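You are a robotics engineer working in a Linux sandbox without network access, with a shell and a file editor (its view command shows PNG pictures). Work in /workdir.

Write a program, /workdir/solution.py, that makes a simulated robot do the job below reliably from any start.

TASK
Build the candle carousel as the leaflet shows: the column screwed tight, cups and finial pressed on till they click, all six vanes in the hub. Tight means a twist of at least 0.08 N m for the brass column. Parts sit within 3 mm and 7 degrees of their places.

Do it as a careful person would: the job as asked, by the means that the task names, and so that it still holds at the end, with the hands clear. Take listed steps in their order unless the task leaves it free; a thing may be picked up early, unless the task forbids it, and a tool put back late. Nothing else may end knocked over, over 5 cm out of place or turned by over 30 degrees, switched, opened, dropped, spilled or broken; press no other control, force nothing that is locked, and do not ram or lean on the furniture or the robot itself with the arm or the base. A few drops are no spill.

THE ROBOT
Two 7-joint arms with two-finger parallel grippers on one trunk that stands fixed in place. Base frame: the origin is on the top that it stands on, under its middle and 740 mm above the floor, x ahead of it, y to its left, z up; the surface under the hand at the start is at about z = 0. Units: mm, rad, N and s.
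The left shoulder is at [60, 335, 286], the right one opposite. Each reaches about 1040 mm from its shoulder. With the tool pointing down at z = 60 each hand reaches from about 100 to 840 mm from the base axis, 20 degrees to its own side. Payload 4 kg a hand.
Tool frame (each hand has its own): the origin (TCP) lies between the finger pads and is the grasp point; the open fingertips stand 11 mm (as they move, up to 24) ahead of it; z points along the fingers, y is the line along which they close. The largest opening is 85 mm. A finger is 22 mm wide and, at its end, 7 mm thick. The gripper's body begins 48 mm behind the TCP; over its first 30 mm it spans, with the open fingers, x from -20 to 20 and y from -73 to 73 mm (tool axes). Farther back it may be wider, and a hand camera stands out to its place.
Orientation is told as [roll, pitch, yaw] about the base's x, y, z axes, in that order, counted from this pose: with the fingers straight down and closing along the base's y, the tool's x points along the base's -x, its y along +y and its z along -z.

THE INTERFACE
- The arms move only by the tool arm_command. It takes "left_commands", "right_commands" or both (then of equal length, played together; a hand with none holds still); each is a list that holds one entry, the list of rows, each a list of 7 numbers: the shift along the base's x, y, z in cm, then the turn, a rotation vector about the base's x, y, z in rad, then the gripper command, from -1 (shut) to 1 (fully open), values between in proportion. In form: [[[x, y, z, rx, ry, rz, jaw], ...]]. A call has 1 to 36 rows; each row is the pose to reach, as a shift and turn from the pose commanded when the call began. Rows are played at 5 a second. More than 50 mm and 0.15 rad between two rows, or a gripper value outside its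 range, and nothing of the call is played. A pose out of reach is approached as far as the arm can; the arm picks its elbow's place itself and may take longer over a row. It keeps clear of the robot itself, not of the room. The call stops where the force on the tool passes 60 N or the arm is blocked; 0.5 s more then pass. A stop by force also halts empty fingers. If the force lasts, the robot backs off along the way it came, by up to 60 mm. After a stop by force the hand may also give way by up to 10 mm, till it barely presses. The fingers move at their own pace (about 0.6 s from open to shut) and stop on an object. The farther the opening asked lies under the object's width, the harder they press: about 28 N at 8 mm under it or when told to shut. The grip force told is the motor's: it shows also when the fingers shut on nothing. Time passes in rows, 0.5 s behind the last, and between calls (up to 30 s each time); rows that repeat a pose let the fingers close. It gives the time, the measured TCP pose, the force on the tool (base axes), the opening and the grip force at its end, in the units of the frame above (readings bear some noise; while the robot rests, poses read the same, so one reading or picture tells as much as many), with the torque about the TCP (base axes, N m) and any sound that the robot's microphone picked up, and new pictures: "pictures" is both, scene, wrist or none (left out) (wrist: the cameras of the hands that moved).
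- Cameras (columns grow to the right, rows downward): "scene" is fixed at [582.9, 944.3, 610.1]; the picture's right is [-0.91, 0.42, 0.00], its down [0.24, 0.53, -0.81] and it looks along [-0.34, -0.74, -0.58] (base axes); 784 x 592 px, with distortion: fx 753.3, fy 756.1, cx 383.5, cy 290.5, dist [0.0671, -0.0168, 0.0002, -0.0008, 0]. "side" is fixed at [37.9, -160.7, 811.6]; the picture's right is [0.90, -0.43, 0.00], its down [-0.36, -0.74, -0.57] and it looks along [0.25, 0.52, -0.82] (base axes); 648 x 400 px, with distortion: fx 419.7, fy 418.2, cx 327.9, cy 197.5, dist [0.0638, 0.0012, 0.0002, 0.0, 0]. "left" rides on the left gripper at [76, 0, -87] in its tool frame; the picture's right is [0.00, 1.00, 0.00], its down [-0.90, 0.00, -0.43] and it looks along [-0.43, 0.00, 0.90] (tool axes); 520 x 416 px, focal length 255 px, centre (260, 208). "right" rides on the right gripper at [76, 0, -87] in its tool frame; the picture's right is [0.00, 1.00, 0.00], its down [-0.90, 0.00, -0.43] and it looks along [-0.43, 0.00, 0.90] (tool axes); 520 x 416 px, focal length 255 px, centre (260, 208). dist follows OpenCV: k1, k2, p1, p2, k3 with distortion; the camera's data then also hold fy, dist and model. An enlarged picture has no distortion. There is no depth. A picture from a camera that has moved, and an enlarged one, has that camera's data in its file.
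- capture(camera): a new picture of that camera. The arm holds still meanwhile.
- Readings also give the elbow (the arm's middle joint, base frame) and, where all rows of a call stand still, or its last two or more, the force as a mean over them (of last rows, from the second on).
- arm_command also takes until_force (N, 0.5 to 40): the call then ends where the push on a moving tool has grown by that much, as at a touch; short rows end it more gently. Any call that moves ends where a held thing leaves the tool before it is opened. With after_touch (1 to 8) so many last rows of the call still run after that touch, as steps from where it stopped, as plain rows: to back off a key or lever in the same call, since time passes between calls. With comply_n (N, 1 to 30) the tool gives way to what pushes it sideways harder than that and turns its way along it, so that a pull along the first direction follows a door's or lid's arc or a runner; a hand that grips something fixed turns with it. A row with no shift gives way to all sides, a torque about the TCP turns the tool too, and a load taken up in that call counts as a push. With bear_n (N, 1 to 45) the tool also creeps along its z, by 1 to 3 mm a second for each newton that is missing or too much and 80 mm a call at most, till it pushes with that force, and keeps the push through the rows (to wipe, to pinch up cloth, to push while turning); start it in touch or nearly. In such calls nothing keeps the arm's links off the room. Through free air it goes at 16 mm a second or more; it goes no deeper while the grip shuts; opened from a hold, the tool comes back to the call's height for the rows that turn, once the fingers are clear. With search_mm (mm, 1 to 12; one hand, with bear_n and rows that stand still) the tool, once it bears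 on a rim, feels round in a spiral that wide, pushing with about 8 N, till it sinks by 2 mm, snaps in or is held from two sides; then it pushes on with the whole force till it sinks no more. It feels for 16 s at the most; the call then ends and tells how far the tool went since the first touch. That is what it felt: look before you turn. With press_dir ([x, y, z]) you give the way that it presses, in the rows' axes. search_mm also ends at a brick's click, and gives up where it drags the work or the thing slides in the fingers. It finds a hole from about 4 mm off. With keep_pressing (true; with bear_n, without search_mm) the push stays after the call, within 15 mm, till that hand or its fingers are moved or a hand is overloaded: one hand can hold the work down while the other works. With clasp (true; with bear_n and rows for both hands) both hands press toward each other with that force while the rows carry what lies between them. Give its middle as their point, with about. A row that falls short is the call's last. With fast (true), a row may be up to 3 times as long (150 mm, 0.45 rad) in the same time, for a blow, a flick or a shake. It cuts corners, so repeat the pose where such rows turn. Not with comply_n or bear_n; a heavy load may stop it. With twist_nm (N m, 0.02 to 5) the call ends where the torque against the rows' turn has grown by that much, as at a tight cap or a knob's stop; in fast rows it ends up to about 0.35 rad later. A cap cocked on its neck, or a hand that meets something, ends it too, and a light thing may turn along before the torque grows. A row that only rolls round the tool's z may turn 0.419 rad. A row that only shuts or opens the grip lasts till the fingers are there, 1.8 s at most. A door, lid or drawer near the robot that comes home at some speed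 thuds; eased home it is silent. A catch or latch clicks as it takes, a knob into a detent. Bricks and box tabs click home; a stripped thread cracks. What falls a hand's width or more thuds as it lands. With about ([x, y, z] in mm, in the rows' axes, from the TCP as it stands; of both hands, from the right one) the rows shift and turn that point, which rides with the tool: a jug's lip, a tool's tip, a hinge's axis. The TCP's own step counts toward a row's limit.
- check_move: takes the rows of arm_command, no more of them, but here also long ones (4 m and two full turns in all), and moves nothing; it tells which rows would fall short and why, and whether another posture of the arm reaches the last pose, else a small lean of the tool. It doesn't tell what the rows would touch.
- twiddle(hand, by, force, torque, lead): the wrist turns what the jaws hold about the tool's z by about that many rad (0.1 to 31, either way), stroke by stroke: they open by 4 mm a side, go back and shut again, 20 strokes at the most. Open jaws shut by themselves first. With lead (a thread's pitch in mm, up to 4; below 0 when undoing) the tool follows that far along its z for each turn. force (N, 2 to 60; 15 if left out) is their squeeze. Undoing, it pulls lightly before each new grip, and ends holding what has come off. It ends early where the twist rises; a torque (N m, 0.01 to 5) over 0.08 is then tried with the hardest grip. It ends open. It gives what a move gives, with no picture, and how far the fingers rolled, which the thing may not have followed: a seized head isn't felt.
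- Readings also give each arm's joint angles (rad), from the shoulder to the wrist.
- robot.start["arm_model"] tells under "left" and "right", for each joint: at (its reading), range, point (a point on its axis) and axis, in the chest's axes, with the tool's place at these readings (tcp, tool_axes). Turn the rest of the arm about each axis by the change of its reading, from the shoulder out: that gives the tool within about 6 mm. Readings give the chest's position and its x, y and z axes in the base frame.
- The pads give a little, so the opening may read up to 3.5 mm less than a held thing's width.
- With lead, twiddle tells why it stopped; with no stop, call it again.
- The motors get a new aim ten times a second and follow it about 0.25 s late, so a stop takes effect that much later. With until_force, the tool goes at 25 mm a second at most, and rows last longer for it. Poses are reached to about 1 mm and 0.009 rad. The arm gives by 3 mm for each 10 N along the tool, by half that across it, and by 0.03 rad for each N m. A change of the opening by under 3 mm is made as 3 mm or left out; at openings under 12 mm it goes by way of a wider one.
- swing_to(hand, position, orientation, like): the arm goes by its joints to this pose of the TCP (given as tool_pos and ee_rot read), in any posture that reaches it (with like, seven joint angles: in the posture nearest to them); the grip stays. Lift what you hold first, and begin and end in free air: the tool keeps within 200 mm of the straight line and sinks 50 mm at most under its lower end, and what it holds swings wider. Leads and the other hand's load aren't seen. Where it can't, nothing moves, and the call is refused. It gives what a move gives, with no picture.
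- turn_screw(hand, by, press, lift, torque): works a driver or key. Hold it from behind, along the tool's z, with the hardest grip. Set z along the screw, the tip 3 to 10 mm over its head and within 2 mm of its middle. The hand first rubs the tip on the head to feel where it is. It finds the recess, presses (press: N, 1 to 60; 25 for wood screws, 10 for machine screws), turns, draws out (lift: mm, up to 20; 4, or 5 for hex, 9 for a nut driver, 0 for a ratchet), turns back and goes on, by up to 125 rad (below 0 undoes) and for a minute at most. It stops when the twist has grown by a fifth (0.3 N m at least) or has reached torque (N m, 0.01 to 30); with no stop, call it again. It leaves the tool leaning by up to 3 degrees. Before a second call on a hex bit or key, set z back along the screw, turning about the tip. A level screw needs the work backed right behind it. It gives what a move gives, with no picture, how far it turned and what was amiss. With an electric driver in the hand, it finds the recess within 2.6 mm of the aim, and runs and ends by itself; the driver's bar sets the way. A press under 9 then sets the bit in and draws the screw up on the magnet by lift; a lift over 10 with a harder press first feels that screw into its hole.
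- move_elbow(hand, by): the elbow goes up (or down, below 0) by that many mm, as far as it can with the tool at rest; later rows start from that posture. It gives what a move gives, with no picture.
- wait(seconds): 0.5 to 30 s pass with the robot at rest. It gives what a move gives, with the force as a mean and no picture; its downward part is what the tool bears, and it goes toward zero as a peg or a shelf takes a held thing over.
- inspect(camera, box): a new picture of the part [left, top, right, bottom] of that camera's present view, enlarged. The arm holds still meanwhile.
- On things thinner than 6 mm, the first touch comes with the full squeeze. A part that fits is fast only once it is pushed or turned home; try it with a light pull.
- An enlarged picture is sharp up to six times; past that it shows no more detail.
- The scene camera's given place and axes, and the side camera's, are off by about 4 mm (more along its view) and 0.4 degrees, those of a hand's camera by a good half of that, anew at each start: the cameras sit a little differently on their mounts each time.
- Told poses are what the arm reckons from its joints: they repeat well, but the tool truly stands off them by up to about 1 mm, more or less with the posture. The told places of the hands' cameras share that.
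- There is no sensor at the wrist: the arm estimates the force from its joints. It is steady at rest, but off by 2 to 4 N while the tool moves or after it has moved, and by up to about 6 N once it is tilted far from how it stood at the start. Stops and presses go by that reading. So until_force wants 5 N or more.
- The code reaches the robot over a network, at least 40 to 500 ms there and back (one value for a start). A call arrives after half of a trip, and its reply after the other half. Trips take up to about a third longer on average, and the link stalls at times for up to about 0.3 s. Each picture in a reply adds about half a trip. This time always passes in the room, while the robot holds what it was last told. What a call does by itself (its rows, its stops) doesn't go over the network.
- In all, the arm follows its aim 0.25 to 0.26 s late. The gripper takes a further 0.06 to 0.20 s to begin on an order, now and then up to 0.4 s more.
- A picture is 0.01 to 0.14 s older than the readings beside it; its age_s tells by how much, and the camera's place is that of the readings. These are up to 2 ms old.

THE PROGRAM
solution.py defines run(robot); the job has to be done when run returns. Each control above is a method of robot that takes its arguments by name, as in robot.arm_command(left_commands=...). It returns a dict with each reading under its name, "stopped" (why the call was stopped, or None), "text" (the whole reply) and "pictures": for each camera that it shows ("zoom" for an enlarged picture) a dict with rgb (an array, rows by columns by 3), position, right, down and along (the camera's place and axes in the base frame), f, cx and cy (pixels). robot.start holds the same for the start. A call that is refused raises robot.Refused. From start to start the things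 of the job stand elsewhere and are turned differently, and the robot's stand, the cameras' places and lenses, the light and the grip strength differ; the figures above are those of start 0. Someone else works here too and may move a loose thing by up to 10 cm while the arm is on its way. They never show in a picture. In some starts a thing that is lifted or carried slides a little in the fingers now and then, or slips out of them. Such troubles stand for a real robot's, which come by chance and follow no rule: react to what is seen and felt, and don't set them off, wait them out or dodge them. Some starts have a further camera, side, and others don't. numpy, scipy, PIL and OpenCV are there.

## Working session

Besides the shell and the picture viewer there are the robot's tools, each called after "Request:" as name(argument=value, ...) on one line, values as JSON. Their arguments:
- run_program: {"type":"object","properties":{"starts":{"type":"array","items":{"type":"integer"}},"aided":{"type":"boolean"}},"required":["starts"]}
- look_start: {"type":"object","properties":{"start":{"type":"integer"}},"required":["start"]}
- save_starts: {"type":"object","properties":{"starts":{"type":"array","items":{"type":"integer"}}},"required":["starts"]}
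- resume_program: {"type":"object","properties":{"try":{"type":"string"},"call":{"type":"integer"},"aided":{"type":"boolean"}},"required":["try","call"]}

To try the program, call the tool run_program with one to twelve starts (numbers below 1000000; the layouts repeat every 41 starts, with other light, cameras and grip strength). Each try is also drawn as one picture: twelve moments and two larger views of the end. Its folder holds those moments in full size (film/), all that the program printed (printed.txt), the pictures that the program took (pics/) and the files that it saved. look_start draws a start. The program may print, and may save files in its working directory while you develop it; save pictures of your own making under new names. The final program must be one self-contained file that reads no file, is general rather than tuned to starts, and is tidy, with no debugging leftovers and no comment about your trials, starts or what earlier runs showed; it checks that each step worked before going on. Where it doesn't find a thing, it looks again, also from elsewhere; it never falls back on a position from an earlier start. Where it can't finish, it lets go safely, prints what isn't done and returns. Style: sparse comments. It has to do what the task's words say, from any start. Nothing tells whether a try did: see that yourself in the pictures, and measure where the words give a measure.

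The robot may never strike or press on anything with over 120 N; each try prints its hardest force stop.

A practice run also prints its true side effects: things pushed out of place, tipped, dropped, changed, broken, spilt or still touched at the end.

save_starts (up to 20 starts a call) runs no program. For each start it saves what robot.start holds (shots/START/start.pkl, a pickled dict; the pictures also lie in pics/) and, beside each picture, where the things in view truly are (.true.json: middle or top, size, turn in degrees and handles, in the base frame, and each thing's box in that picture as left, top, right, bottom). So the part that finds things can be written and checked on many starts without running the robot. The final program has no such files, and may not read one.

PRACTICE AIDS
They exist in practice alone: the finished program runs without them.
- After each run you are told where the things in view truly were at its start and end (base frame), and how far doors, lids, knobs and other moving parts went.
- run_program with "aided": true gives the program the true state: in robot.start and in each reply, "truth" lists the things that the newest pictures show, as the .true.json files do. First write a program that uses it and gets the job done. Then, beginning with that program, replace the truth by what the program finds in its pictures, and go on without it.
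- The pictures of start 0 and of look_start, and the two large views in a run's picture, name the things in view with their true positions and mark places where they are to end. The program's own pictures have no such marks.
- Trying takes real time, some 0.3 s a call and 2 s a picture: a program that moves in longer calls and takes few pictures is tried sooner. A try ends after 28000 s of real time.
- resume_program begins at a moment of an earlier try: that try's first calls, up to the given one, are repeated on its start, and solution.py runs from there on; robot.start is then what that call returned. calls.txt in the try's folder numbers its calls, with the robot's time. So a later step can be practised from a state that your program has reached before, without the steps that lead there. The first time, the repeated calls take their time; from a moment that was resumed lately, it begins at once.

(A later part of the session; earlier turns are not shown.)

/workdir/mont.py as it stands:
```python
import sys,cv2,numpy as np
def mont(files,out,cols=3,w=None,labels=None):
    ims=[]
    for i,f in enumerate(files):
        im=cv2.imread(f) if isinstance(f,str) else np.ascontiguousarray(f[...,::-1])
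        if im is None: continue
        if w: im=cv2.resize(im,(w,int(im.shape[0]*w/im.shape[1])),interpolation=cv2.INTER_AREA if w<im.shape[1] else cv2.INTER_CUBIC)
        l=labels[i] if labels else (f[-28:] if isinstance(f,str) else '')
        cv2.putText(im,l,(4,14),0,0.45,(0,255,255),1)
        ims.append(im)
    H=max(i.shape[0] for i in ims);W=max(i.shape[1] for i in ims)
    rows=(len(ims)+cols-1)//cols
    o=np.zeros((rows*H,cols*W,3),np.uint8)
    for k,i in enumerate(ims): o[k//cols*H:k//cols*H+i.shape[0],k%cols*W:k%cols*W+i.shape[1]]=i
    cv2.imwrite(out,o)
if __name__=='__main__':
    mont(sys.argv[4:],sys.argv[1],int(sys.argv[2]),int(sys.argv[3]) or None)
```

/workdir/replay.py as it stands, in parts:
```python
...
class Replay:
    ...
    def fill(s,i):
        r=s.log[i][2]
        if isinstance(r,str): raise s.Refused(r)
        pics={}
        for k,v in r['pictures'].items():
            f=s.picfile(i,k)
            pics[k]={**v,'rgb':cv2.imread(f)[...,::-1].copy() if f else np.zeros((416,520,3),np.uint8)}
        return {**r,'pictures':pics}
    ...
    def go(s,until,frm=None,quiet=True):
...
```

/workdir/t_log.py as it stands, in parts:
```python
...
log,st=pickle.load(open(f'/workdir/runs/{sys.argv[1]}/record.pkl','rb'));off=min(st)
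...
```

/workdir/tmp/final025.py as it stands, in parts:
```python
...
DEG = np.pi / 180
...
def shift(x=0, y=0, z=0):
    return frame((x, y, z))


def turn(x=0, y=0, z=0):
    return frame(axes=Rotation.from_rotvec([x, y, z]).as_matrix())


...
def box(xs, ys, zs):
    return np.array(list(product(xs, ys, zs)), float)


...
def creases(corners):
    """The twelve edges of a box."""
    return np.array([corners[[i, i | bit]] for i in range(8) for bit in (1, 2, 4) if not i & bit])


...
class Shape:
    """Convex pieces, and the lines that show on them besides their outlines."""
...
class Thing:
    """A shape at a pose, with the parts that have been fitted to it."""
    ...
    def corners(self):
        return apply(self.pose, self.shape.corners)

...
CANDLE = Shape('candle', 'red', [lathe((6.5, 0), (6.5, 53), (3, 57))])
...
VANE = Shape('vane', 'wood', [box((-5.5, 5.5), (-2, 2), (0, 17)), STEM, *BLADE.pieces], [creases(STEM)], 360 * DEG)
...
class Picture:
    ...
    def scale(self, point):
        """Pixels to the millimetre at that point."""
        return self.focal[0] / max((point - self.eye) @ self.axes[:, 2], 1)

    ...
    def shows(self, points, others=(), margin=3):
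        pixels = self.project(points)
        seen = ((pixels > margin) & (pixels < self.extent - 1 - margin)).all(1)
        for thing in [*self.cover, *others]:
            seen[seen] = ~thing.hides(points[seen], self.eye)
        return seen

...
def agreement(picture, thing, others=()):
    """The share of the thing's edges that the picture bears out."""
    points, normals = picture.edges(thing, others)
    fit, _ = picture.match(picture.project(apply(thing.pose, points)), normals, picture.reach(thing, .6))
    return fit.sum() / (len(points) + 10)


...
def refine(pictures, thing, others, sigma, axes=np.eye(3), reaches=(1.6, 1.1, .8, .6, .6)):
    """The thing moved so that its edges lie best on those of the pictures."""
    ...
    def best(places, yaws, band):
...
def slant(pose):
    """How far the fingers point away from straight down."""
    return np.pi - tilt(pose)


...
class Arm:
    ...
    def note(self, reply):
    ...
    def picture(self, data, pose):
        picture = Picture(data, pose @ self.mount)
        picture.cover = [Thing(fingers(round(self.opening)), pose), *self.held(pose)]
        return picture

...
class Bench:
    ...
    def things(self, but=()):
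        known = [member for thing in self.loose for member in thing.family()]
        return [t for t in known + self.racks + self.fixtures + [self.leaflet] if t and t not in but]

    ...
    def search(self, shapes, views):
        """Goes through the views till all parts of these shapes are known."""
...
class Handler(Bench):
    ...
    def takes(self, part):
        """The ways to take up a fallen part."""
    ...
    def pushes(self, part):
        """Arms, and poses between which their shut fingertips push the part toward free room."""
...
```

```bash
cd /workdir; ls runs/026_start307/pics | grep png | awk -F_ '$1>620 && $1<720' | tr '\n' ' '; cat t_log.py; cat replay.py
```

```text
622_zoom.png 637_zoom.png 641_right.png 642_zoom.png 645_zoom.png 648_right.png 649_zoom.png 652_zoom.png 669_zoom.png 675_right.png 678_zoom.png 681_right.png 682_zoom.png 685_zoom.png 703_zoom.png 710_right.png 713_zoom.png 716_right.png 717_zoom.png import pickle,sys,numpy as np
np.set_printoptions(precision=1,suppress=True,linewidth=200)
log,st=pickle.load(open(f'/workdir/runs/{sys.argv[1]}/record.pkl','rb'));off=min(st)
a,b=int(sys.argv[2]),int(sys.argv[3]);want=sys.argv[4:] 
for i in range(a,b+1):
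    n,kw,r=log[i-off]
    if n=='check_move': continue
    if isinstance(r,str): print(i,n,r);continue
    side=kw.get('hand') or kw.get('camera') or ('left' if 'left_commands' in kw else 'right')
    o={k:v for k,v in kw.items() if 'commands' not in k and k not in('hand','camera','box')}
    s=f'{i} {n[:7]} {side[0]} '
    if side+'_commands' in kw: s+=f"{len(kw[side+'_commands'][0])}r "
    if side+'_tool_pos' in r: s+=f"{np.array(r[side+'_tool_pos'])} {np.degrees(r[side+'_ee_rot']).round()} F{np.array(r[side+'_ft_force'])} op {r[side+'_opening']} {o or ''} {(r['stopped'] or '')[:60]}"
    if r.get('pictures'): s+=' '.join(f"{t['name'][-6:]}{t['centre']}y{t['yaw']:.0f}t{t.get('tilt')}" for t in r.get('truth') or [] if any(w in t['name'] for w in want))
    print(s)
"""offline replay of a recorded try:  R=Replay(run); job=R.go(from_call,until_call)"""
import glob,pickle,json,time,os,sys,io,zlib,contextlib
for _f in sorted(glob.glob('/workdir/src/*.py'))+['/workdir/hook.py']: exec(compile(open(_f).read(),_f,'exec'))
from mont import mont
exec(open('/workdir/dev.py').read().split('linewidth=160)')[1])
_MOST=1e9
class Halt(BaseException): pass
Bench.chance=np.random.default_rng(0);Arm.staying=False;Arm.home=Arm.joints=[1]*7;Arm.clock=0
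class Replay:
    offline=1
    class Refused(Exception): pass
    def __init__(s,run):
        s.dir=run if '/' in run else '/workdir/runs/'+run;s.log,s.states=pickle.load(open(s.dir+'/record.pkl','rb'));s.i=0;s.until=1e9
        s.files={}
        s.start=s.fill(0)
        k=0
        s.picno={}
        for i,(n,kw,r) in enumerate(s.log):
            s.picno[i]=i
    def fill(s,i):
        r=s.log[i][2]
        if isinstance(r,str): raise s.Refused(r)
        pics={}
        for k,v in r['pictures'].items():
            f=s.picfile(i,k)
            pics[k]={**v,'rgb':cv2.imread(f)[...,::-1].copy() if f else np.zeros((416,520,3),np.uint8)}
        return {**r,'pictures':pics}
    def picfile(s,i,k):
        if not s.files:
            fs=sorted(glob.glob(s.dir+'/pics/*.png'),key=lambda f:int(os.path.basename(f).split('_')[0]))
            nums=sorted({int(os.path.basename(f).split('_')[0]) for f in fs})
            idx=[j for j,(n,kw,r) in enumerate(s.log) if not isinstance(r,str) and r['pictures']]
            s.files=dict(zip(idx[::-1],nums[::-1])) if len(idx)!=len(nums) and not s.log[0][2]['pictures'] else dict(zip(idx,nums))
        f=f'{s.dir}/pics/{s.files.get(i,-1):03d}_{k}.png'
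        return f if os.path.exists(f) else None
    def __getattr__(s,name):
        def call(**kw):
            s.i+=1
            if s.i>s.until or s.i>=len(s.log): raise Halt
            if s.log[s.i][0]!=name: print('diverged at',s.i,name,s.log[s.i][0]);raise Halt
            return s.fill(s.i)
        return call
    def state(s,n):
        global _R
        _R=_Rec(s);_R.n=n;s.i=n-min(s.states)
        return _U(_io.BytesIO(zlib.decompress(s.states[n]))).load()
    def go(s,until,frm=None,quiet=True):
        frm=max(k for k in s.states if k<until) if frm is None else frm
        job=s.state(frm);s.until=until-min(s.states)
        if frm==0:
            for a in job.arms: a.lens=s.start['pictures'][a.side]
        with contextlib.redirect_stdout(io.StringIO() if quiet else sys.stdout):
            try: job.build()
            except Halt: pass
        return job
def last_fits(n=1,k=1):
    ims=[]
    for a,kw,(pose,q) in _agree[1:][-n:]:
        pic,t=a[:2];o=a[2] if len(a)>2 else ()
        ims.append(draw(pic,[Thing(t.shape,pose)],o,k))
    return ims
```

View /workdir/runs/026_start307/film.png

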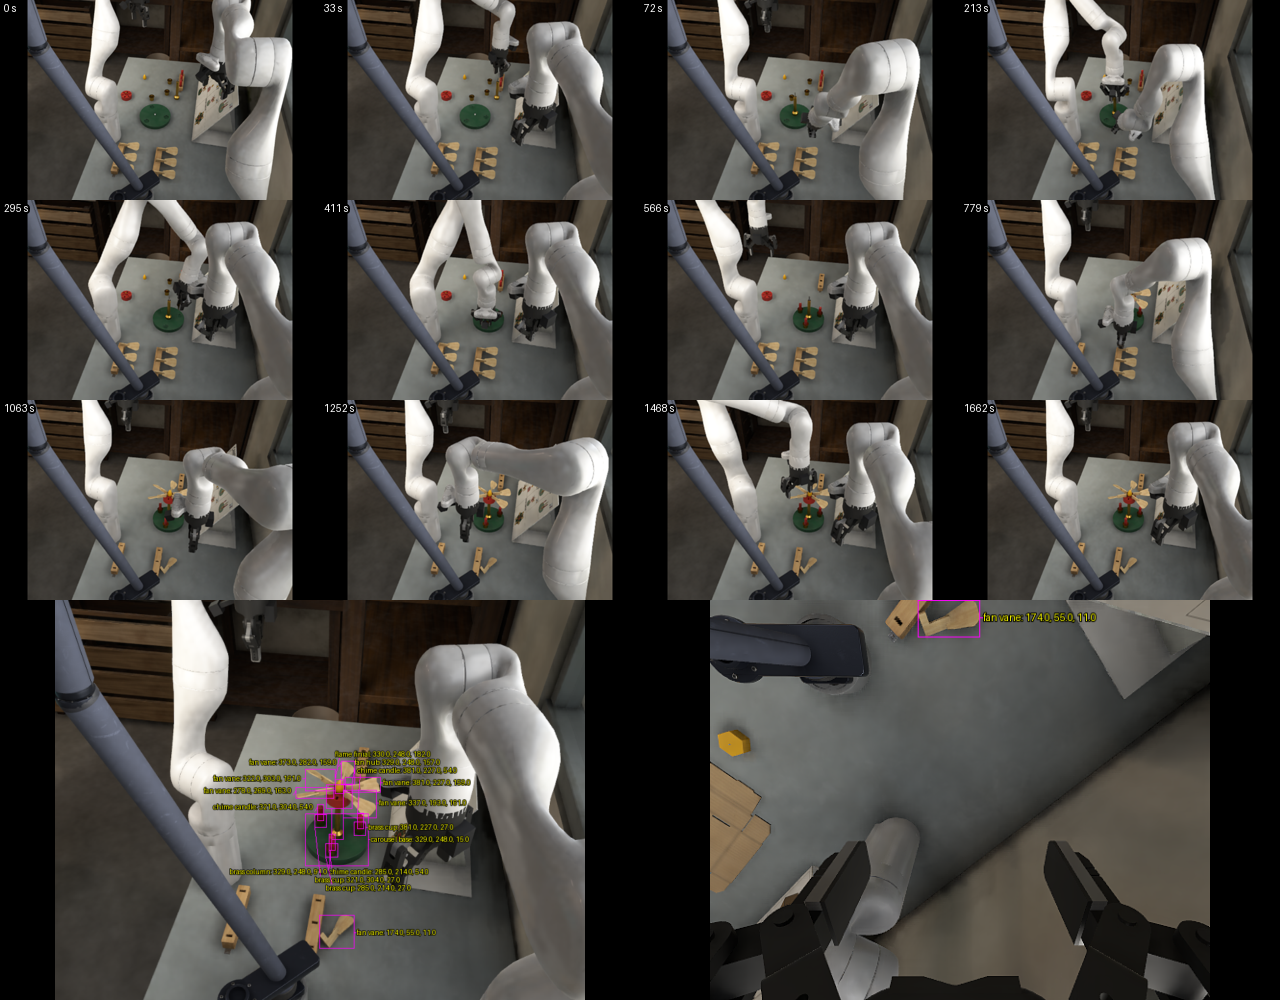

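```bash
cd /workdir; python t_log.py 026_start307 608 617 | cut -c1-200; python t_log.py 026_start307 646 651 | cut -c1-200;  python t_log.py 026_start307 773 778 | cut -c1-200; cat > /tmp/s1.py <<'EOF'
exec(open('/workdir/replay.py').read())
R=Replay('026_start307'); job=R.go(608)
for t in job.racks: print('rack',t.corners()[::2].round())
for t in job.loose: print(t.shape.name,t.pose[:3,3],t.middle)
v=[t for t in job.loose if t.shape is VANE][0]
print(v.pose.round(2))
print(len(list(job.takes(v))))
for arm,a,b in islice(job.pushes(v),20):
    print(arm.side,a[:3,3],b[:3,3]-a[:3,3],round(slant(a)/DEG),job.things().__len__())
EOF
python /tmp/s1.py; cd runs/026_start307/pics; python /workdir/mont.py /workdir/tmp/m1.png 3 520 641_right.png 642_zoom.png 645_zoom.png 648_right.png 649_zoom.png 652_zoom.png
```

```text
608 inspect r 
610 arm_com r 8r [ 190.2 -110.2  360.5] [  0.  -0. -90.] F[ 0.2 -0.1  0. ] op 85.2  
613 arm_com l 25r [178.7 193.4 157.6] [  0.  -0. 148.] F[ 1.2  0.5 -0.7] op 0.0  
614 arm_com l 9r [121.6  53.3  90.9] [-0.  0. 90.] F[ 1.  -0.6  0. ] op 0.0  
615 move_el l [121.5  53.4  90.9] [-0.  0. 90.] F[ 0.2 -0.4 -0.5] op 0.0 {'by': 200} 
616 arm_com l 17r [120.8  53.4  47.7] [-0.  0. 90.] F[ 0.1 -1.1  0.7] op 0.0 {'until_force': 7} stopped in row 17 (left hand): the force on the tool changed
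617 arm_com l 6r [120.6  53.6  92.8] [-0.  0. 90.] F[ 1.3 -1.5 -0.7] op 0.0  
646 arm_com l 1r [344.5 593.9 349.2] [  0.   0. -45.] F[ 0.9  0.  -1.7] op 0.0  
647 arm_com l 23r [178.4 194.2 166.3] [ -0.  -0. 148.] F[0.4 0.7 0.8] op 0.0  
648 arm_com l 11r [120.9  53.3  90.5] [ 0.  0. 90.] F[ 0.7 -2.2  0.4] op 0.0  
649 move_el l [121.   53.3  90.7] [ 0.  0. 90.] F[ 0.9 -0.6  0.2] op 0.0 {'by': 200} 
650 arm_com l 17r [121.7  53.3  47.8] [ 0.  0. 90.] F[ 1.2 -0.6  1.3] op 0.0 {'until_force': 7} stopped in row 17 (left hand): the force on the tool changed
651 arm_com l 6r [121.5  53.7  92.9] [ 0.  0. 90.] F[ 1.6 -2.  -1. ] op 0.0  
773 arm_com l 1r [350.  599.9 351.3] [  0.   0. -45.] F[ 1.2 -0.6 -0.8] op 0.0  
774 arm_com l 23r [179.8 188.9 167.4] [ -0.  -0. 148.] F[ 1.8  0.2 -1.1] op 0.0  
775 arm_com l 11r [120.8  47.1  90.5] [ 1.  0. 90.] F[ 0.6 -1.4  1.1] op 0.0  
776 arm_com l 16r [121.3  46.8  48. ] [-0.  0. 90.] F[ 1.  -1.1  6. ] op 0.0 {'until_force': 7} 
777 arm_com l 21r [121.7  46.3  47.6] [ 0.  0. 90.] F[ 1.9 -0.4  4. ] op 0.0 {'until_force': 9} stopped in row 3 (left hand): the force on the tool changed 
778 arm_com l 6r [122.1  46.6  91. ] [ 0.  0. 90.] F[ 1.8 -1.5 -1.4] op 0.0  
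rack [[586. 476.   0.]
 [607. 455.   0.]
 [532. 421.   0.]
 [553. 400.   0.]]
rack [[554. 444.   0.]
 [576. 423.   0.]
 [500. 389.   0.]
 [522. 368.   0.]]
rack [[100.  24.   0.]
 [ 79.  45.   0.]
 [162.  85.   0.]
 [141. 106.   0.]]
rack [[180. 145.   0.]
 [201. 124.   0.]
 [118.  84.   0.]
 [139.  63.   0.]]
rack [[-16. 141.   0.]
 [-37. 162.   0.]
 [ 46. 202.   0.]
 [ 25. 224.   0.]]
rack [[ 23. 180.   0.]
 [  2. 201.   0.]
 [ 85. 241.   0.]
 [ 64. 262.   0.]]
base [329.5 246.8   0. ] [329.5 246.8  15. ]
vane [136.5  54.7  23.3] [175.1  53.7  11.4]
[[  0.9   0.2   0.2 136.5]
 [  0.3  -0.7  -0.7  54.7]
 [ -0.    0.7  -0.7  23.3]
 [  0.    0.    0.    1. ]]
0
left [121.1  53.7  45.7] [60.  0.  0.] 0 25
right [121.1  53.7  45.7] [60.  0.  0.] 0 25
left [121.1  46.2  45.7] [60.  0.  0.] 0 25
right [121.1  46.2  45.7] [60.  0.  0.] 0 25
left [126.7  64.8  45.7] [ 42.4 -42.4   0. ] 0 25
right [126.7  64.8  45.7] [ 42.4 -42.4   0. ] 0 25
left [126.7  64.8  45.7] [ 42.4 -42.4   0. ] 0 25
right [126.7  64.8  45.7] [ 42.4 -42.4   0. ] 0 25
left [120.4  55.1  45.7] [ 55.4 -23.    0. ] 0 25
left [120.4  55.1  45.7] [ 55.4 -23.    0. ] 0 25
right [120.4  55.1  45.7] [ 55.4 -23.    0. ] 0 25
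left [124.7  42.1  45.7] [55.4 23.   0. ] 0 25
right [124.7  42.1  45.7] [55.4 23.   0. ] 0 25
right [124.7  42.1  45.7] [55.4 23.   0. ] 0 25
right [190.5  86.1  25.7] [ 23.  -55.4   0. ] 0 25
left [191.7  83.3  25.7] [ 23.  -55.4   0. ] 0 25
right [191.7  83.3  25.7] [ 23.  -55.4   0. ] 0 25
left [190.5  86.1  25.7] [ 23.  -55.4   0. ] 0 25
right [190.5  86.1  25.7] [ 23.  -55.4   0. ] 0 25
left [191.7  83.3  25.7] [ 23.  -55.4   0. ] 0 25
```

View /workdir/tmp/m1.png

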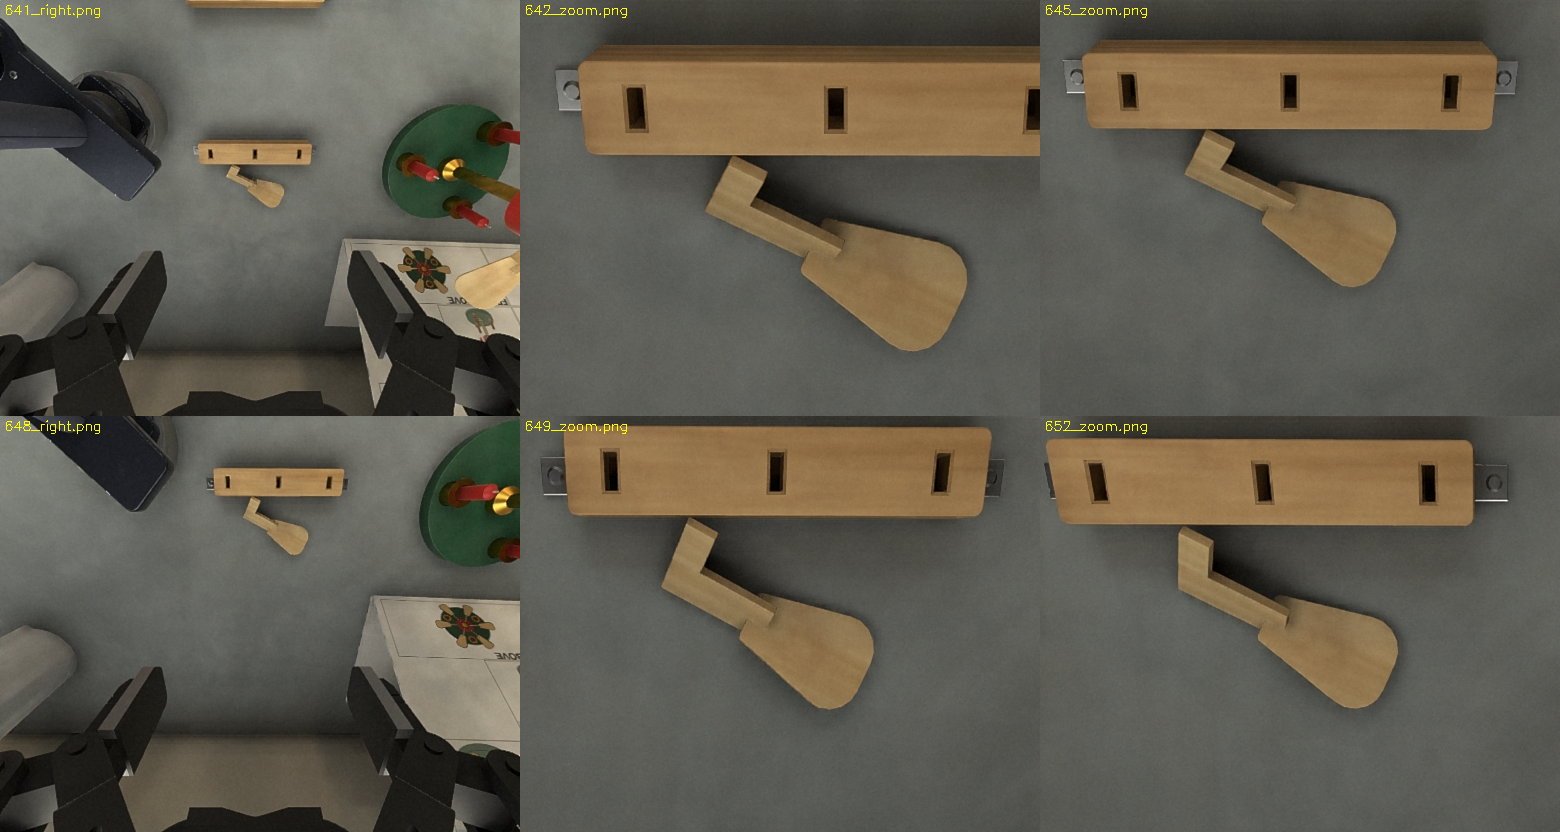

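```bash
cd /workdir; cat > /tmp/s2.py <<'EOF'
import glob,re,collections
out=collections.defaultdict(list)
for f in sorted(glob.glob('/workdir/runs/02*/log.txt')):
    L=open(f).read().split('\n');cur=None
    for i,l in enumerate(L):
        m=re.search(r'  load (\w+)',l)
        if m: cur=m.group(1)
        if 'PICK' in l or 'PUT' in l or 'advance' in l or 'TIGHTEN' in l: cur=None
        m=re.search(r'feel off \[\s*(\S+)\s+(\S+)\s+(\S+?)\s*\]',l)
        if m and cur:
            z=float(m.group(3));out[cur].append((z,f[14:27],l.split()[0], 'W' if 'stopped' in L[i+1] else ''))
for k,v in out.items():
    print(k,len(v),[ (z,a,b,w) if k=='vane' and z<13 else z for z,a,b,w in sorted(v) if z>2])
EOF
python /tmp/s2.py; cat > /tmp/s3.py <<'EOF'
exec(open('/workdir/replay.py').read())
R=Replay('026_start307'); job=R.go(608)
def pic(i):
    r=R.fill(i);k=list(r['pictures'])[0];a=job.right if R.log[i][1]['camera']=='right' else job.left
    j=i
    while isinstance(R.log[j][2],str) or a.side+'_tool_pos' not in R.log[j][2]: j-=1
    a.load=None;a.note(R.log[j][2]);return a.picture(r['pictures'][k],a.pose)
idx=[i for i in range(594,609) if R.log[i][0] in('inspect','capture')]
ps=[pic(i) for i in idx];print(idx)
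c=np.array([140.3,84.6]);best=[]
for h in np.arange(18,28,1.):
  for w in (12,13,14,15,16):
    for l in (69,71,73):
        s=Shape('r',None,[box((-l,l),(-w,w),(0,h))],[creases(box((-l,l),(-w,w),(0,h)))])
        t=refine(ps,Thing(s,shift(*c)@turn(z=45*DEG)),(),(3,3,0,0,0,.02))
        best.append((round(np.mean([agreement(p,t) for p in ps]),3),h,w,l,t.pose[:2,3].round(1)))
for b in sorted(best,key=lambda b:-b[0])[:6]: print(b)
EOF
python /tmp/s3.py
```

```text
column 49 [5.1, 5.2, 5.2, 5.3, 5.3, 5.3, 5.4]
cup 125 []
candle 132 [2.1, 2.2, 2.9, 11.6, 11.6, 12.0, 12.0, 12.0, 12.5, 13.4, 13.6, 14.1, 16.0]
hub 41 []
finial 43 [2.2, 3.0, 4.7, 4.9, 5.0]
vane 274 [(2.2, '023_start75/l', '[473', ''), (2.2, '026_start228/', '[407', ''), (2.2, '026_start305/', '[415', ''), (2.3, '026_start216/', '[412', ''), (2.3, '026_start306/', '[625', ''), (2.4, '023_start77/l', '[478', ''), (2.5, '024_start107/', '[532', ''), (2.7, '026_start308/', '[517', ''), (3.0, '022_start9/lo', '[717', ''), (3.0, '026_start307/', '[449', ''), (3.2, '022_start9/lo', '[775', ''), (3.3, '020_start15/l', '[551', ''), (3.3, '021_start15/l', '[1017', ''), (3.5, '023_start80/l', '[487', ''), (3.5, '024_start106/', '[502', ''), (3.6, '024_start110/', '[686', ''), (3.7, '026_start302/', '[489', ''), (3.9, '020_start15/l', '[492', ''), (4.1, '026_start213/', '[481', ''), (4.2, '026_start301/', '[398', ''), (4.4, '023_start66/l', '[586', ''), (4.5, '023_start52/l', '[417', ''), (4.6, '021_start9/lo', '[635', ''), (4.8, '022_start27/l', '[851', ''), (4.9, '023_start80/l', '[599', ''), (5.3, '022_start22/l', '[1074', 'W'), (6.4, '022_start22/l', '[1125', 'W'), (6.4, '023_start80/l', '[587', 'W'), (7.3, '026_start302/', '[426', 'W'), (7.7, '022_start22/l', '[1042', ''), (7.7, '022_start22/l', '[1100', 'W'), (8.1, '020_start4/lo',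 '[601', ''), (8.6, '020_start4/lo', '[595', 'W'), (9.2, '020_start4/lo', '[589', 'W'), (9.4, '020_start4/lo', '[583', 'W'), 13.1, 13.2, 13.3, 13.3, 14.0, 14.1, 14.1, 14.5, 14.5, 14.7, 14.9, 15.1, 15.6, 15.6, 16.1, 16.1, 16.2, 16.2, 16.2, 16.2, 16.3, 16.4, 16.4, 16.5, 16.7, 16.7, 16.7, 16.7, 16.8, 17.0, 18.2, 18.2, 18.4, 18.5, 19.8, 20.3, 20.3, 20.7]
[597, 598, 601, 604, 605, 608]
(np.float64(0.707), np.float64(25.0), 13, 69, array([141.8,  83.6]))
(np.float64(0.691), np.float64(25.0), 13, 71, array([141. ,  82.8]))
(np.float64(0.667), np.float64(26.0), 13, 69, array([141.9,  83.8]))
(np.float64(0.649), np.float64(25.0), 13, 73, array([141.6,  83.4]))
(np.float64(0.633), np.float64(26.0), 13, 71, array([140.8,  82.7]))
(np.float64(0.597), np.float64(26.0), 13, 73, array([141.6,  83.5]))
```

```bash
cd /workdir; grep -v "check_move\|move_elbow\|advance" runs/026_start310/log.txt | sed -n 14,90p | cut -c1-170
```

```text
[24 23s]   confirm vane 0.68 at [ 11.5 137.   24.1] err [-0.5  0.   0.1] tilt 2.0/2 yaw -45/-45.0
[25 23s]   confirm vane 0.70 at [128.7  20.7  24.1] err [0.7 0.7 0.1] tilt 2.0/2 yaw -45/-45.0
[26 23s]   confirm vane 0.75 at [206.3  98.8  24.1] err [0.3 0.8 0.1] tilt 2.0/2 yaw -45/-45.0
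[27 23s]   confirm vane 0.70 at [167.5  59.8  24.1] err [0.5 0.8 0.1] tilt 2.0/2 yaw -45/-45.0
[28 23s]   confirm vane 0.70 at [ 89.1 215.2  24.1] err [0.1 0.2 0.1] tilt 2.0/2 yaw -45/-45.0
[29 23s]   confirm vane 0.74 at [ 50.2 176.2  24.1] err [-0.8  0.2  0.1] tilt 2.0/2 yaw -45/-45.0
[33 31s] PICK left column [443.9 377.1   0. ] tilt 0 lean 0 yaw -170
[37 38s]   confirm column 0.66 at [441.5 378.2  70.5] err [-1.5  0.2 -0.5] tilt 0.0/0 yaw -0/-104.0
[51 58s]   reject base 0.19 at [273.2 292.9  15. ] err [ 7.2  2.9 -0. ] tilt 0.0/0 yaw -36/-128.0
[51 58s] MISHAP the base is not where it was
[54 64s]   view right [305.1 261.1 255. ]
[58 70s]   confirm base 0.65 at [265.5 289.9  15. ] err [-0.5 -0.1  0. ] tilt 0.0/0 yaw -37/-128.0
[64 82s]   confirm base 0.73 at [265.2 289.9  15. ] err [-0.8 -0.1  0. ] tilt 0.0/0 yaw -37/-128.0
[65 82s]   load column 0.57 moved [ 8.3  0.1 15.5] at [267.3 296.6 110.5] err [0.3 2.6 5.5] tilt 1.8/4 yaw 73/-19.0 op 13.5
[69 88s] stopped arm_command stopped in row 7 (left hand): the force on the tool changed by as much as was asked; the c
[69 88s]   feel off [ 0.4 -0.1  5.2]
[75 96s] stopped arm_command stopped in row 7 (left hand): the force on the tool changed by as much as was asked; the c
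[75 96s]   feel off [0.1 0.1 5.3]
[81 104s] stopped arm_command stopped in row 7 (left hand): the force on the tool changed by as much as was asked; the c
[81 104s]   feel off [-0.6 -0.   5.4]
[85 110s] stopped arm_command stopped in row 7 (left hand): the force on the tool changed by as much as was asked; the c
[85 110s]   feel off [0.  0.  5.3]
[91 117s] stopped arm_command stopped in row 6 (left hand): the force on the tool changed by as much as was asked; the c
[91 117s]   feel off [-0.1  0.   5.1]
[95 123s] stopped arm_command stopped in row 6 (left hand): the force on the tool changed by as much as was asked; the c
[95 123s]   feel off [ 0.  -0.1  5.2]
[101 130s] stopped arm_command stopped in row 6 (left hand): the force on the tool changed by as much as was asked; the c
[101 130s]   feel off [-0.4  0.4  5.3]
[103 133s] MISHAP the column did not go in
[106 134s]   reject base 0.17 at [265.2 289.9  15. ] err [  0.2   3.9 -26. ] tilt 0.0/0 yaw -37/-128.0
[106 134s] MISHAP the base is not where it was
[106 134s] PUT_ASIDE 
[107 134s] PUT column [385.  455.   70.6] tilt 0 drop 0.0 lean 2
[112 146s] stopped arm_command stopped in row 2 (left hand): the force on the tool changed by as much as was asked; the c
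[112 146s]   feel off [-1.  -0.4 11. ]
[115 149s]   view left [350.7 486.5 255. ]
[122 160s]   confirm base 0.59 at [388.4 457.2  15. ] err [ 0.4 -0.8 -0. ] tilt 0.0/0 yaw -75/76.0
[123 160s]   view left [350.7 486.5 255. ]
[127 163s]   confirm hub 0.73 at [222.2 456.2  17.5] err [ 0.2  0.2 -0.5] tilt 0.0/0 yaw -9/-129.0
[132 163s]   view left [437.2 436.6 254.8]
[139 170s]   STRAY column 0.46 bottom 24.7 up [-0.  0.  1.] at [388.1 457.9  95.2] err [ 0.1 -0.1  0.2] tilt 0.2/0 yaw -146/165.0
[139 170s] TIGHTEN column
[146 191s] stopped arm_command stopped in row 11 (right hand): the force on the tool changed by as much as was asked; the
[146 191s]   feel off [ 0.2 -0.1  7.2]
[151 198s]   confirm column 0.66 at [389.5 460.   94.5] err [ 0.5 -1.   0.5] tilt 0.0/0 yaw -146/165.0
[157 270s] twiddle 17.977 6
[158 310s] stopped twiddle the twist at the wrist rose to the torque asked for
[158 310s] twiddle 6.318 4
[168 334s] SHIFT_BASE
[170 334s] PICK left base [388.4 457.2  -0. ] tilt 0 lean 0 yaw -145
[173 340s]   confirm base 0.77 at [388.1 458.5  15. ] err [-0.9 -0.5 -0. ] tilt 0.0/0 yaw -75/75.0
[181 353s] PUT base [328. 248.  15.] tilt 0 drop -0.0 lean 0
[184 359s]   feel off [0.2 0.1 0.4]
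[187 362s]   confirm base 0.82 at [329.3 247.7  15. ] err [-0.7  0.7  0. ] tilt 0.0/0 yaw -135/15.0
[189 362s] PICK left cup [431.5 280.1  -0. ] tilt 0 lean 10 yaw 180
[195 370s]   confirm cup 0.85 at [429.5 282.   12. ] err [-1.5  0.   0. ] tilt 0.0/0 yaw -0/-160.0
[209 394s]   confirm base 0.85 at [330.4 248.1  15. ] err [0.4 1.1 0. ] tilt 0.0/0 yaw -135/15.0
[210 394s]   load cup 0.64 moved [-0.6 -0.5 -0.1] at [290.1 208.1  76.9] err [ 1.1  0.1 -0.1] tilt 0.2/1 yaw -135/65.0 op 27.3
[217 406s]   feel off [-0.6  0.2  0.6]
[220 408s]   confirm cup 0.87 at [290.8 208.3  28.4] err [0.8 0.3 0.4] tilt 0.9/0 yaw -135/64.0
[220 408s] PRESS cup
[229 424s] heard snap
[232 425s] PICK left cup [502.5 434.   -0. ] tilt 0 lean 10 yaw 140
[237 433s]   reject cup 0.08 at [502.5 434.   12. ] err [ 55.5 -27.   -0. ] tilt 0.0/0 yaw -0/-135.0
[237 433s] MISHAP the cup is not where it was
[238 433s]   view left [470.7 465.8 255. ]
[245 444s]   confirm cup 0.86 at [447.2 460.4  12. ] err [ 0.2 -0.6  0. ] tilt 0.0/0 yaw 0/-135.0
[247 444s] PICK left cup [447.2 460.4   0. ] tilt 0 lean 10 yaw -160
[251 452s]   confirm cup 0.87 at [446.3 460.8  12. ] err [-0.7 -0.2  0. ] tilt 0.0/0 yaw 0/-135.0
[265 471s]   confirm base 0.85 at [328.7 247.3  15. ] err [-1.3  0.3  0. ] tilt 0.0/0 yaw -135/15.0
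[266 471s]   load cup 0.75 moved [-0.4  0.9  0. ] at [383.6 232.7  77.2] err [-1.4 -0.3  0.2] tilt 0.3/1 yaw -35/-170.0 op 27.6
[273 482s]   feel off [0.1 0.3 0.6]
[276 485s]   confirm cup 0.88 at [383.3 233.3  28.4] err [-0.7  0.3  0.4] tilt 0.7/0 yaw -35/-170.0
[276 485s] PRESS cup
[282 498s] heard snap
[285 499s] PICK left cup [469.8 556.2  -0. ] tilt 0 lean 10 yaw -150
[290 507s]   confirm cup 0.87 at [468.5 556.5  12. ] err [-0.5 -0.5  0. ] tilt 0.0/0 yaw 0/-166.0
```

```bash
cd /workdir; python t_log.py 026_start310 43 52 column base | cut -c1-220; python t_log.py 026_start310 100 127 column base hub | cut -c1-220; cat > /tmp/s3.py <<'EOF'
exec(open('/workdir/replay.py').read())
R=Replay('026_start301'); job=R.go(40)
def pic(i):
    r=R.fill(i);k=list(r['pictures'])[0];a=job.right if R.log[i][1]['camera']=='right' else job.left
    j=i
    while isinstance(R.log[j][2],str) or a.side+'_tool_pos' not in R.log[j][2]: j-=1
    a.load=None;a.note(R.log[j][2]);return a.picture(r['pictures'][k],a.pose)
c=np.array([555,421]);best=[]
idx=[i for i in range(1,330) if R.log[i][0] in('inspect','capture')]
ps=[p for p in map(pic,idx) if p.shows(np.array([[555,421,20.]])).all() and p.scale(np.array([555,421,20.]))>1.2];print(len(ps))
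cs=[Thing(CANDLE,shift(555+k*32,421+k*32,5)) for k in (-1,0,1)]
for h in np.arange(14,28,1.):
  for w in (11,13,15):
    for l in (59,62,65):
        s=Shape('r',None,[box((-l,l),(-w,w),(0,h))],[creases(box((-l,l),(-w,w),(0,h)))])
        t=refine(ps,Thing(s,shift(*c)@turn(z=45*DEG)),cs,(1,1,0,0,0,.01))
        best.append((round(np.mean([agreement(p,t,cs) for p in ps]),3),h,w,l,t.pose[:2,3].round(1)))
for b in sorted(best,key=lambda b:-b[0])[:6]: print(b)
EOF
python /tmp/s3.py
```

```text
43 arm_com l 2r [440.9 377.6 110.2] [  -0.    0. -170.] F[0.4 0.1 0.8] op 29.9  
44 arm_com l 2r [441.3 378.6 109.9] [  -0.    0. -170.] F[ 0.2 -0.1  0.2] op 29.9  
45 arm_com l 2r [442.2 378.4 109.9] [  -0.    0. -170.] F[-0.2  0.5  0.4] op 29.9  
46 arm_com l 2r [440.8 377.6 109.8] [  -0.    0. -170.] F[0.4 0.5 0.7] op 29.9  
47 arm_com l 1r [441.1 377.7 110. ] [   0.   -0. -170.] F[-0.1  0.5  0.8] op 14.0  
48 arm_com l 4r [441.2 377.7 130.7] [   0.    0. -170.] F[-0.9 -0.8  0.8] op 13.5  
50 arm_com l 9r [272.3 292.8 164.6] [  0.  -0. 174.] F[ 0.   0.8 -0.2] op 13.5  
51 inspect l l base[266.0, 290.0, 15.0]y-128t0 column[277.0, 293.0, 104.0]y-108t4
100 arm_com l 2r [263.3 284.6 159. ] [  1.  -2. -97.] F[-0.7  0.6 -2.8] op 13.5  
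101 arm_com l 8r [262.7 285.1 154.7] [  0.  -2. -97.] F[-0.1 -0.6 -1.7] op 13.5 {'until_force': 8} stopped in row 6 (left hand): the force on the tool changed 
102 arm_com l 2r [263.6 284.3 158.8] [  0.  -2. -97.] F[-0.4 -0.4 -4.7] op 13.5  
103 arm_com l 2r [263.9 285.7 167. ] [  0.  -2. -97.] F[-0.2 -1.6 -4.5] op 13.5  
105 arm_com l 2r [264.5 285.2 180.3] [  0.  -2. -97.] F[-0.3 -0.9 -4.8] op 13.5  
106 inspect l l base[265.0, 286.0, 41.0]y-128t0 an hub[319.0, 458.0, 18.0]y-139t0 column[265.0, 286.0, 120.0]y-21t0
109 arm_com l 28r [379.8 452.2 260.4] [-0. -2. 98.] F[-1.6 -0.5 -2.3] op 13.5  
110 arm_com l 8r [388.6 461.4 156.1] [ 1. -2. 89.] F[ 0.4 -0.3 31.7] op 17.9  
111 arm_com l 2r [385.  459.6 140.3] [ 1. -2. 90.] F[ 1.2 -1.6 31.5] op 22.1  
112 arm_com l 11r [383.8 459.3 136.5] [ 2. -2. 90.] F[-0.1 -1.4 -3.7] op 13.5 {'until_force': 8} stopped in row 2 (left hand): the force on the tool changed 
113 arm_com l 1r [384.6 459.7 138.3] [ 1. -2. 90.] F[ 0.1 -1.5 -0.3] op 22.9  
114 arm_com l 5r [385.  457.5 190. ] [ 1. -2. 90.] F[ 1.5 -0.6  0.1] op 22.9  
117 arm_com l 2r [385.6 457.7 227.9] [ 1. -2. 90.] F[-0.1 -0.4  0.3] op 22.9  
118 arm_com l 1r [385.4 457.4 228.7] [ 1. -2. 90.] F[-0.1 -0.4 -0.3] op 85.3  
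119 arm_com l 23r [359.5 479.4 247.4] [  -0.    0. -103.] F[0.2 0.3 0. ] op 85.3  
120 arm_com l 9r [350.5 486.5 254.8] [  0.   0. -45.] F[ 0.  -0.1  0.2] op 85.3  
121 capture l l base[388.0, 458.0, 15.0]y76t0 an hub[222.0, 456.0, 18.0]y-129t0 column[388.0, 458.0, 95.0]y165t0
122 inspect l l base[388.0, 458.0, 15.0]y76t0 an hub[222.0, 456.0, 18.0]y-129t0 column[388.0, 458.0, 95.0]y165t0
125 arm_com l 2r [350.6 486.6 254.8] [ -0.   0. -45.] F[-0.3 -0.2  0.3] op 85.3  
126 capture l l base[388.0, 458.0, 15.0]y76t0 an hub[222.0, 456.0, 18.0]y-129t0 column[388.0, 458.0, 95.0]y165t0
127 inspect l l base[388.0, 458.0, 15.0]y76t0 an hub[222.0, 456.0, 18.0]y-129t0 column[388.0, 458.0, 95.0]y165t0
2
(np.float64(0.507), np.float64(26.0), 11, 65, array([555. , 422.8]))
(np.float64(0.492), np.float64(19.0), 15, 62, array([553.9, 420. ]))
(np.float64(0.477), np.float64(21.0), 13, 65, array([556.1, 421.5]))
(np.float64(0.471), np.float64(19.0), 15, 65, array([555.7, 421.8]))
(np.float64(0.469), np.float64(27.0), 13, 65, array([556.3, 421.6]))
(np.float64(0.464), np.float64(21.0), 15, 65, array([556.1, 421.6]))
```

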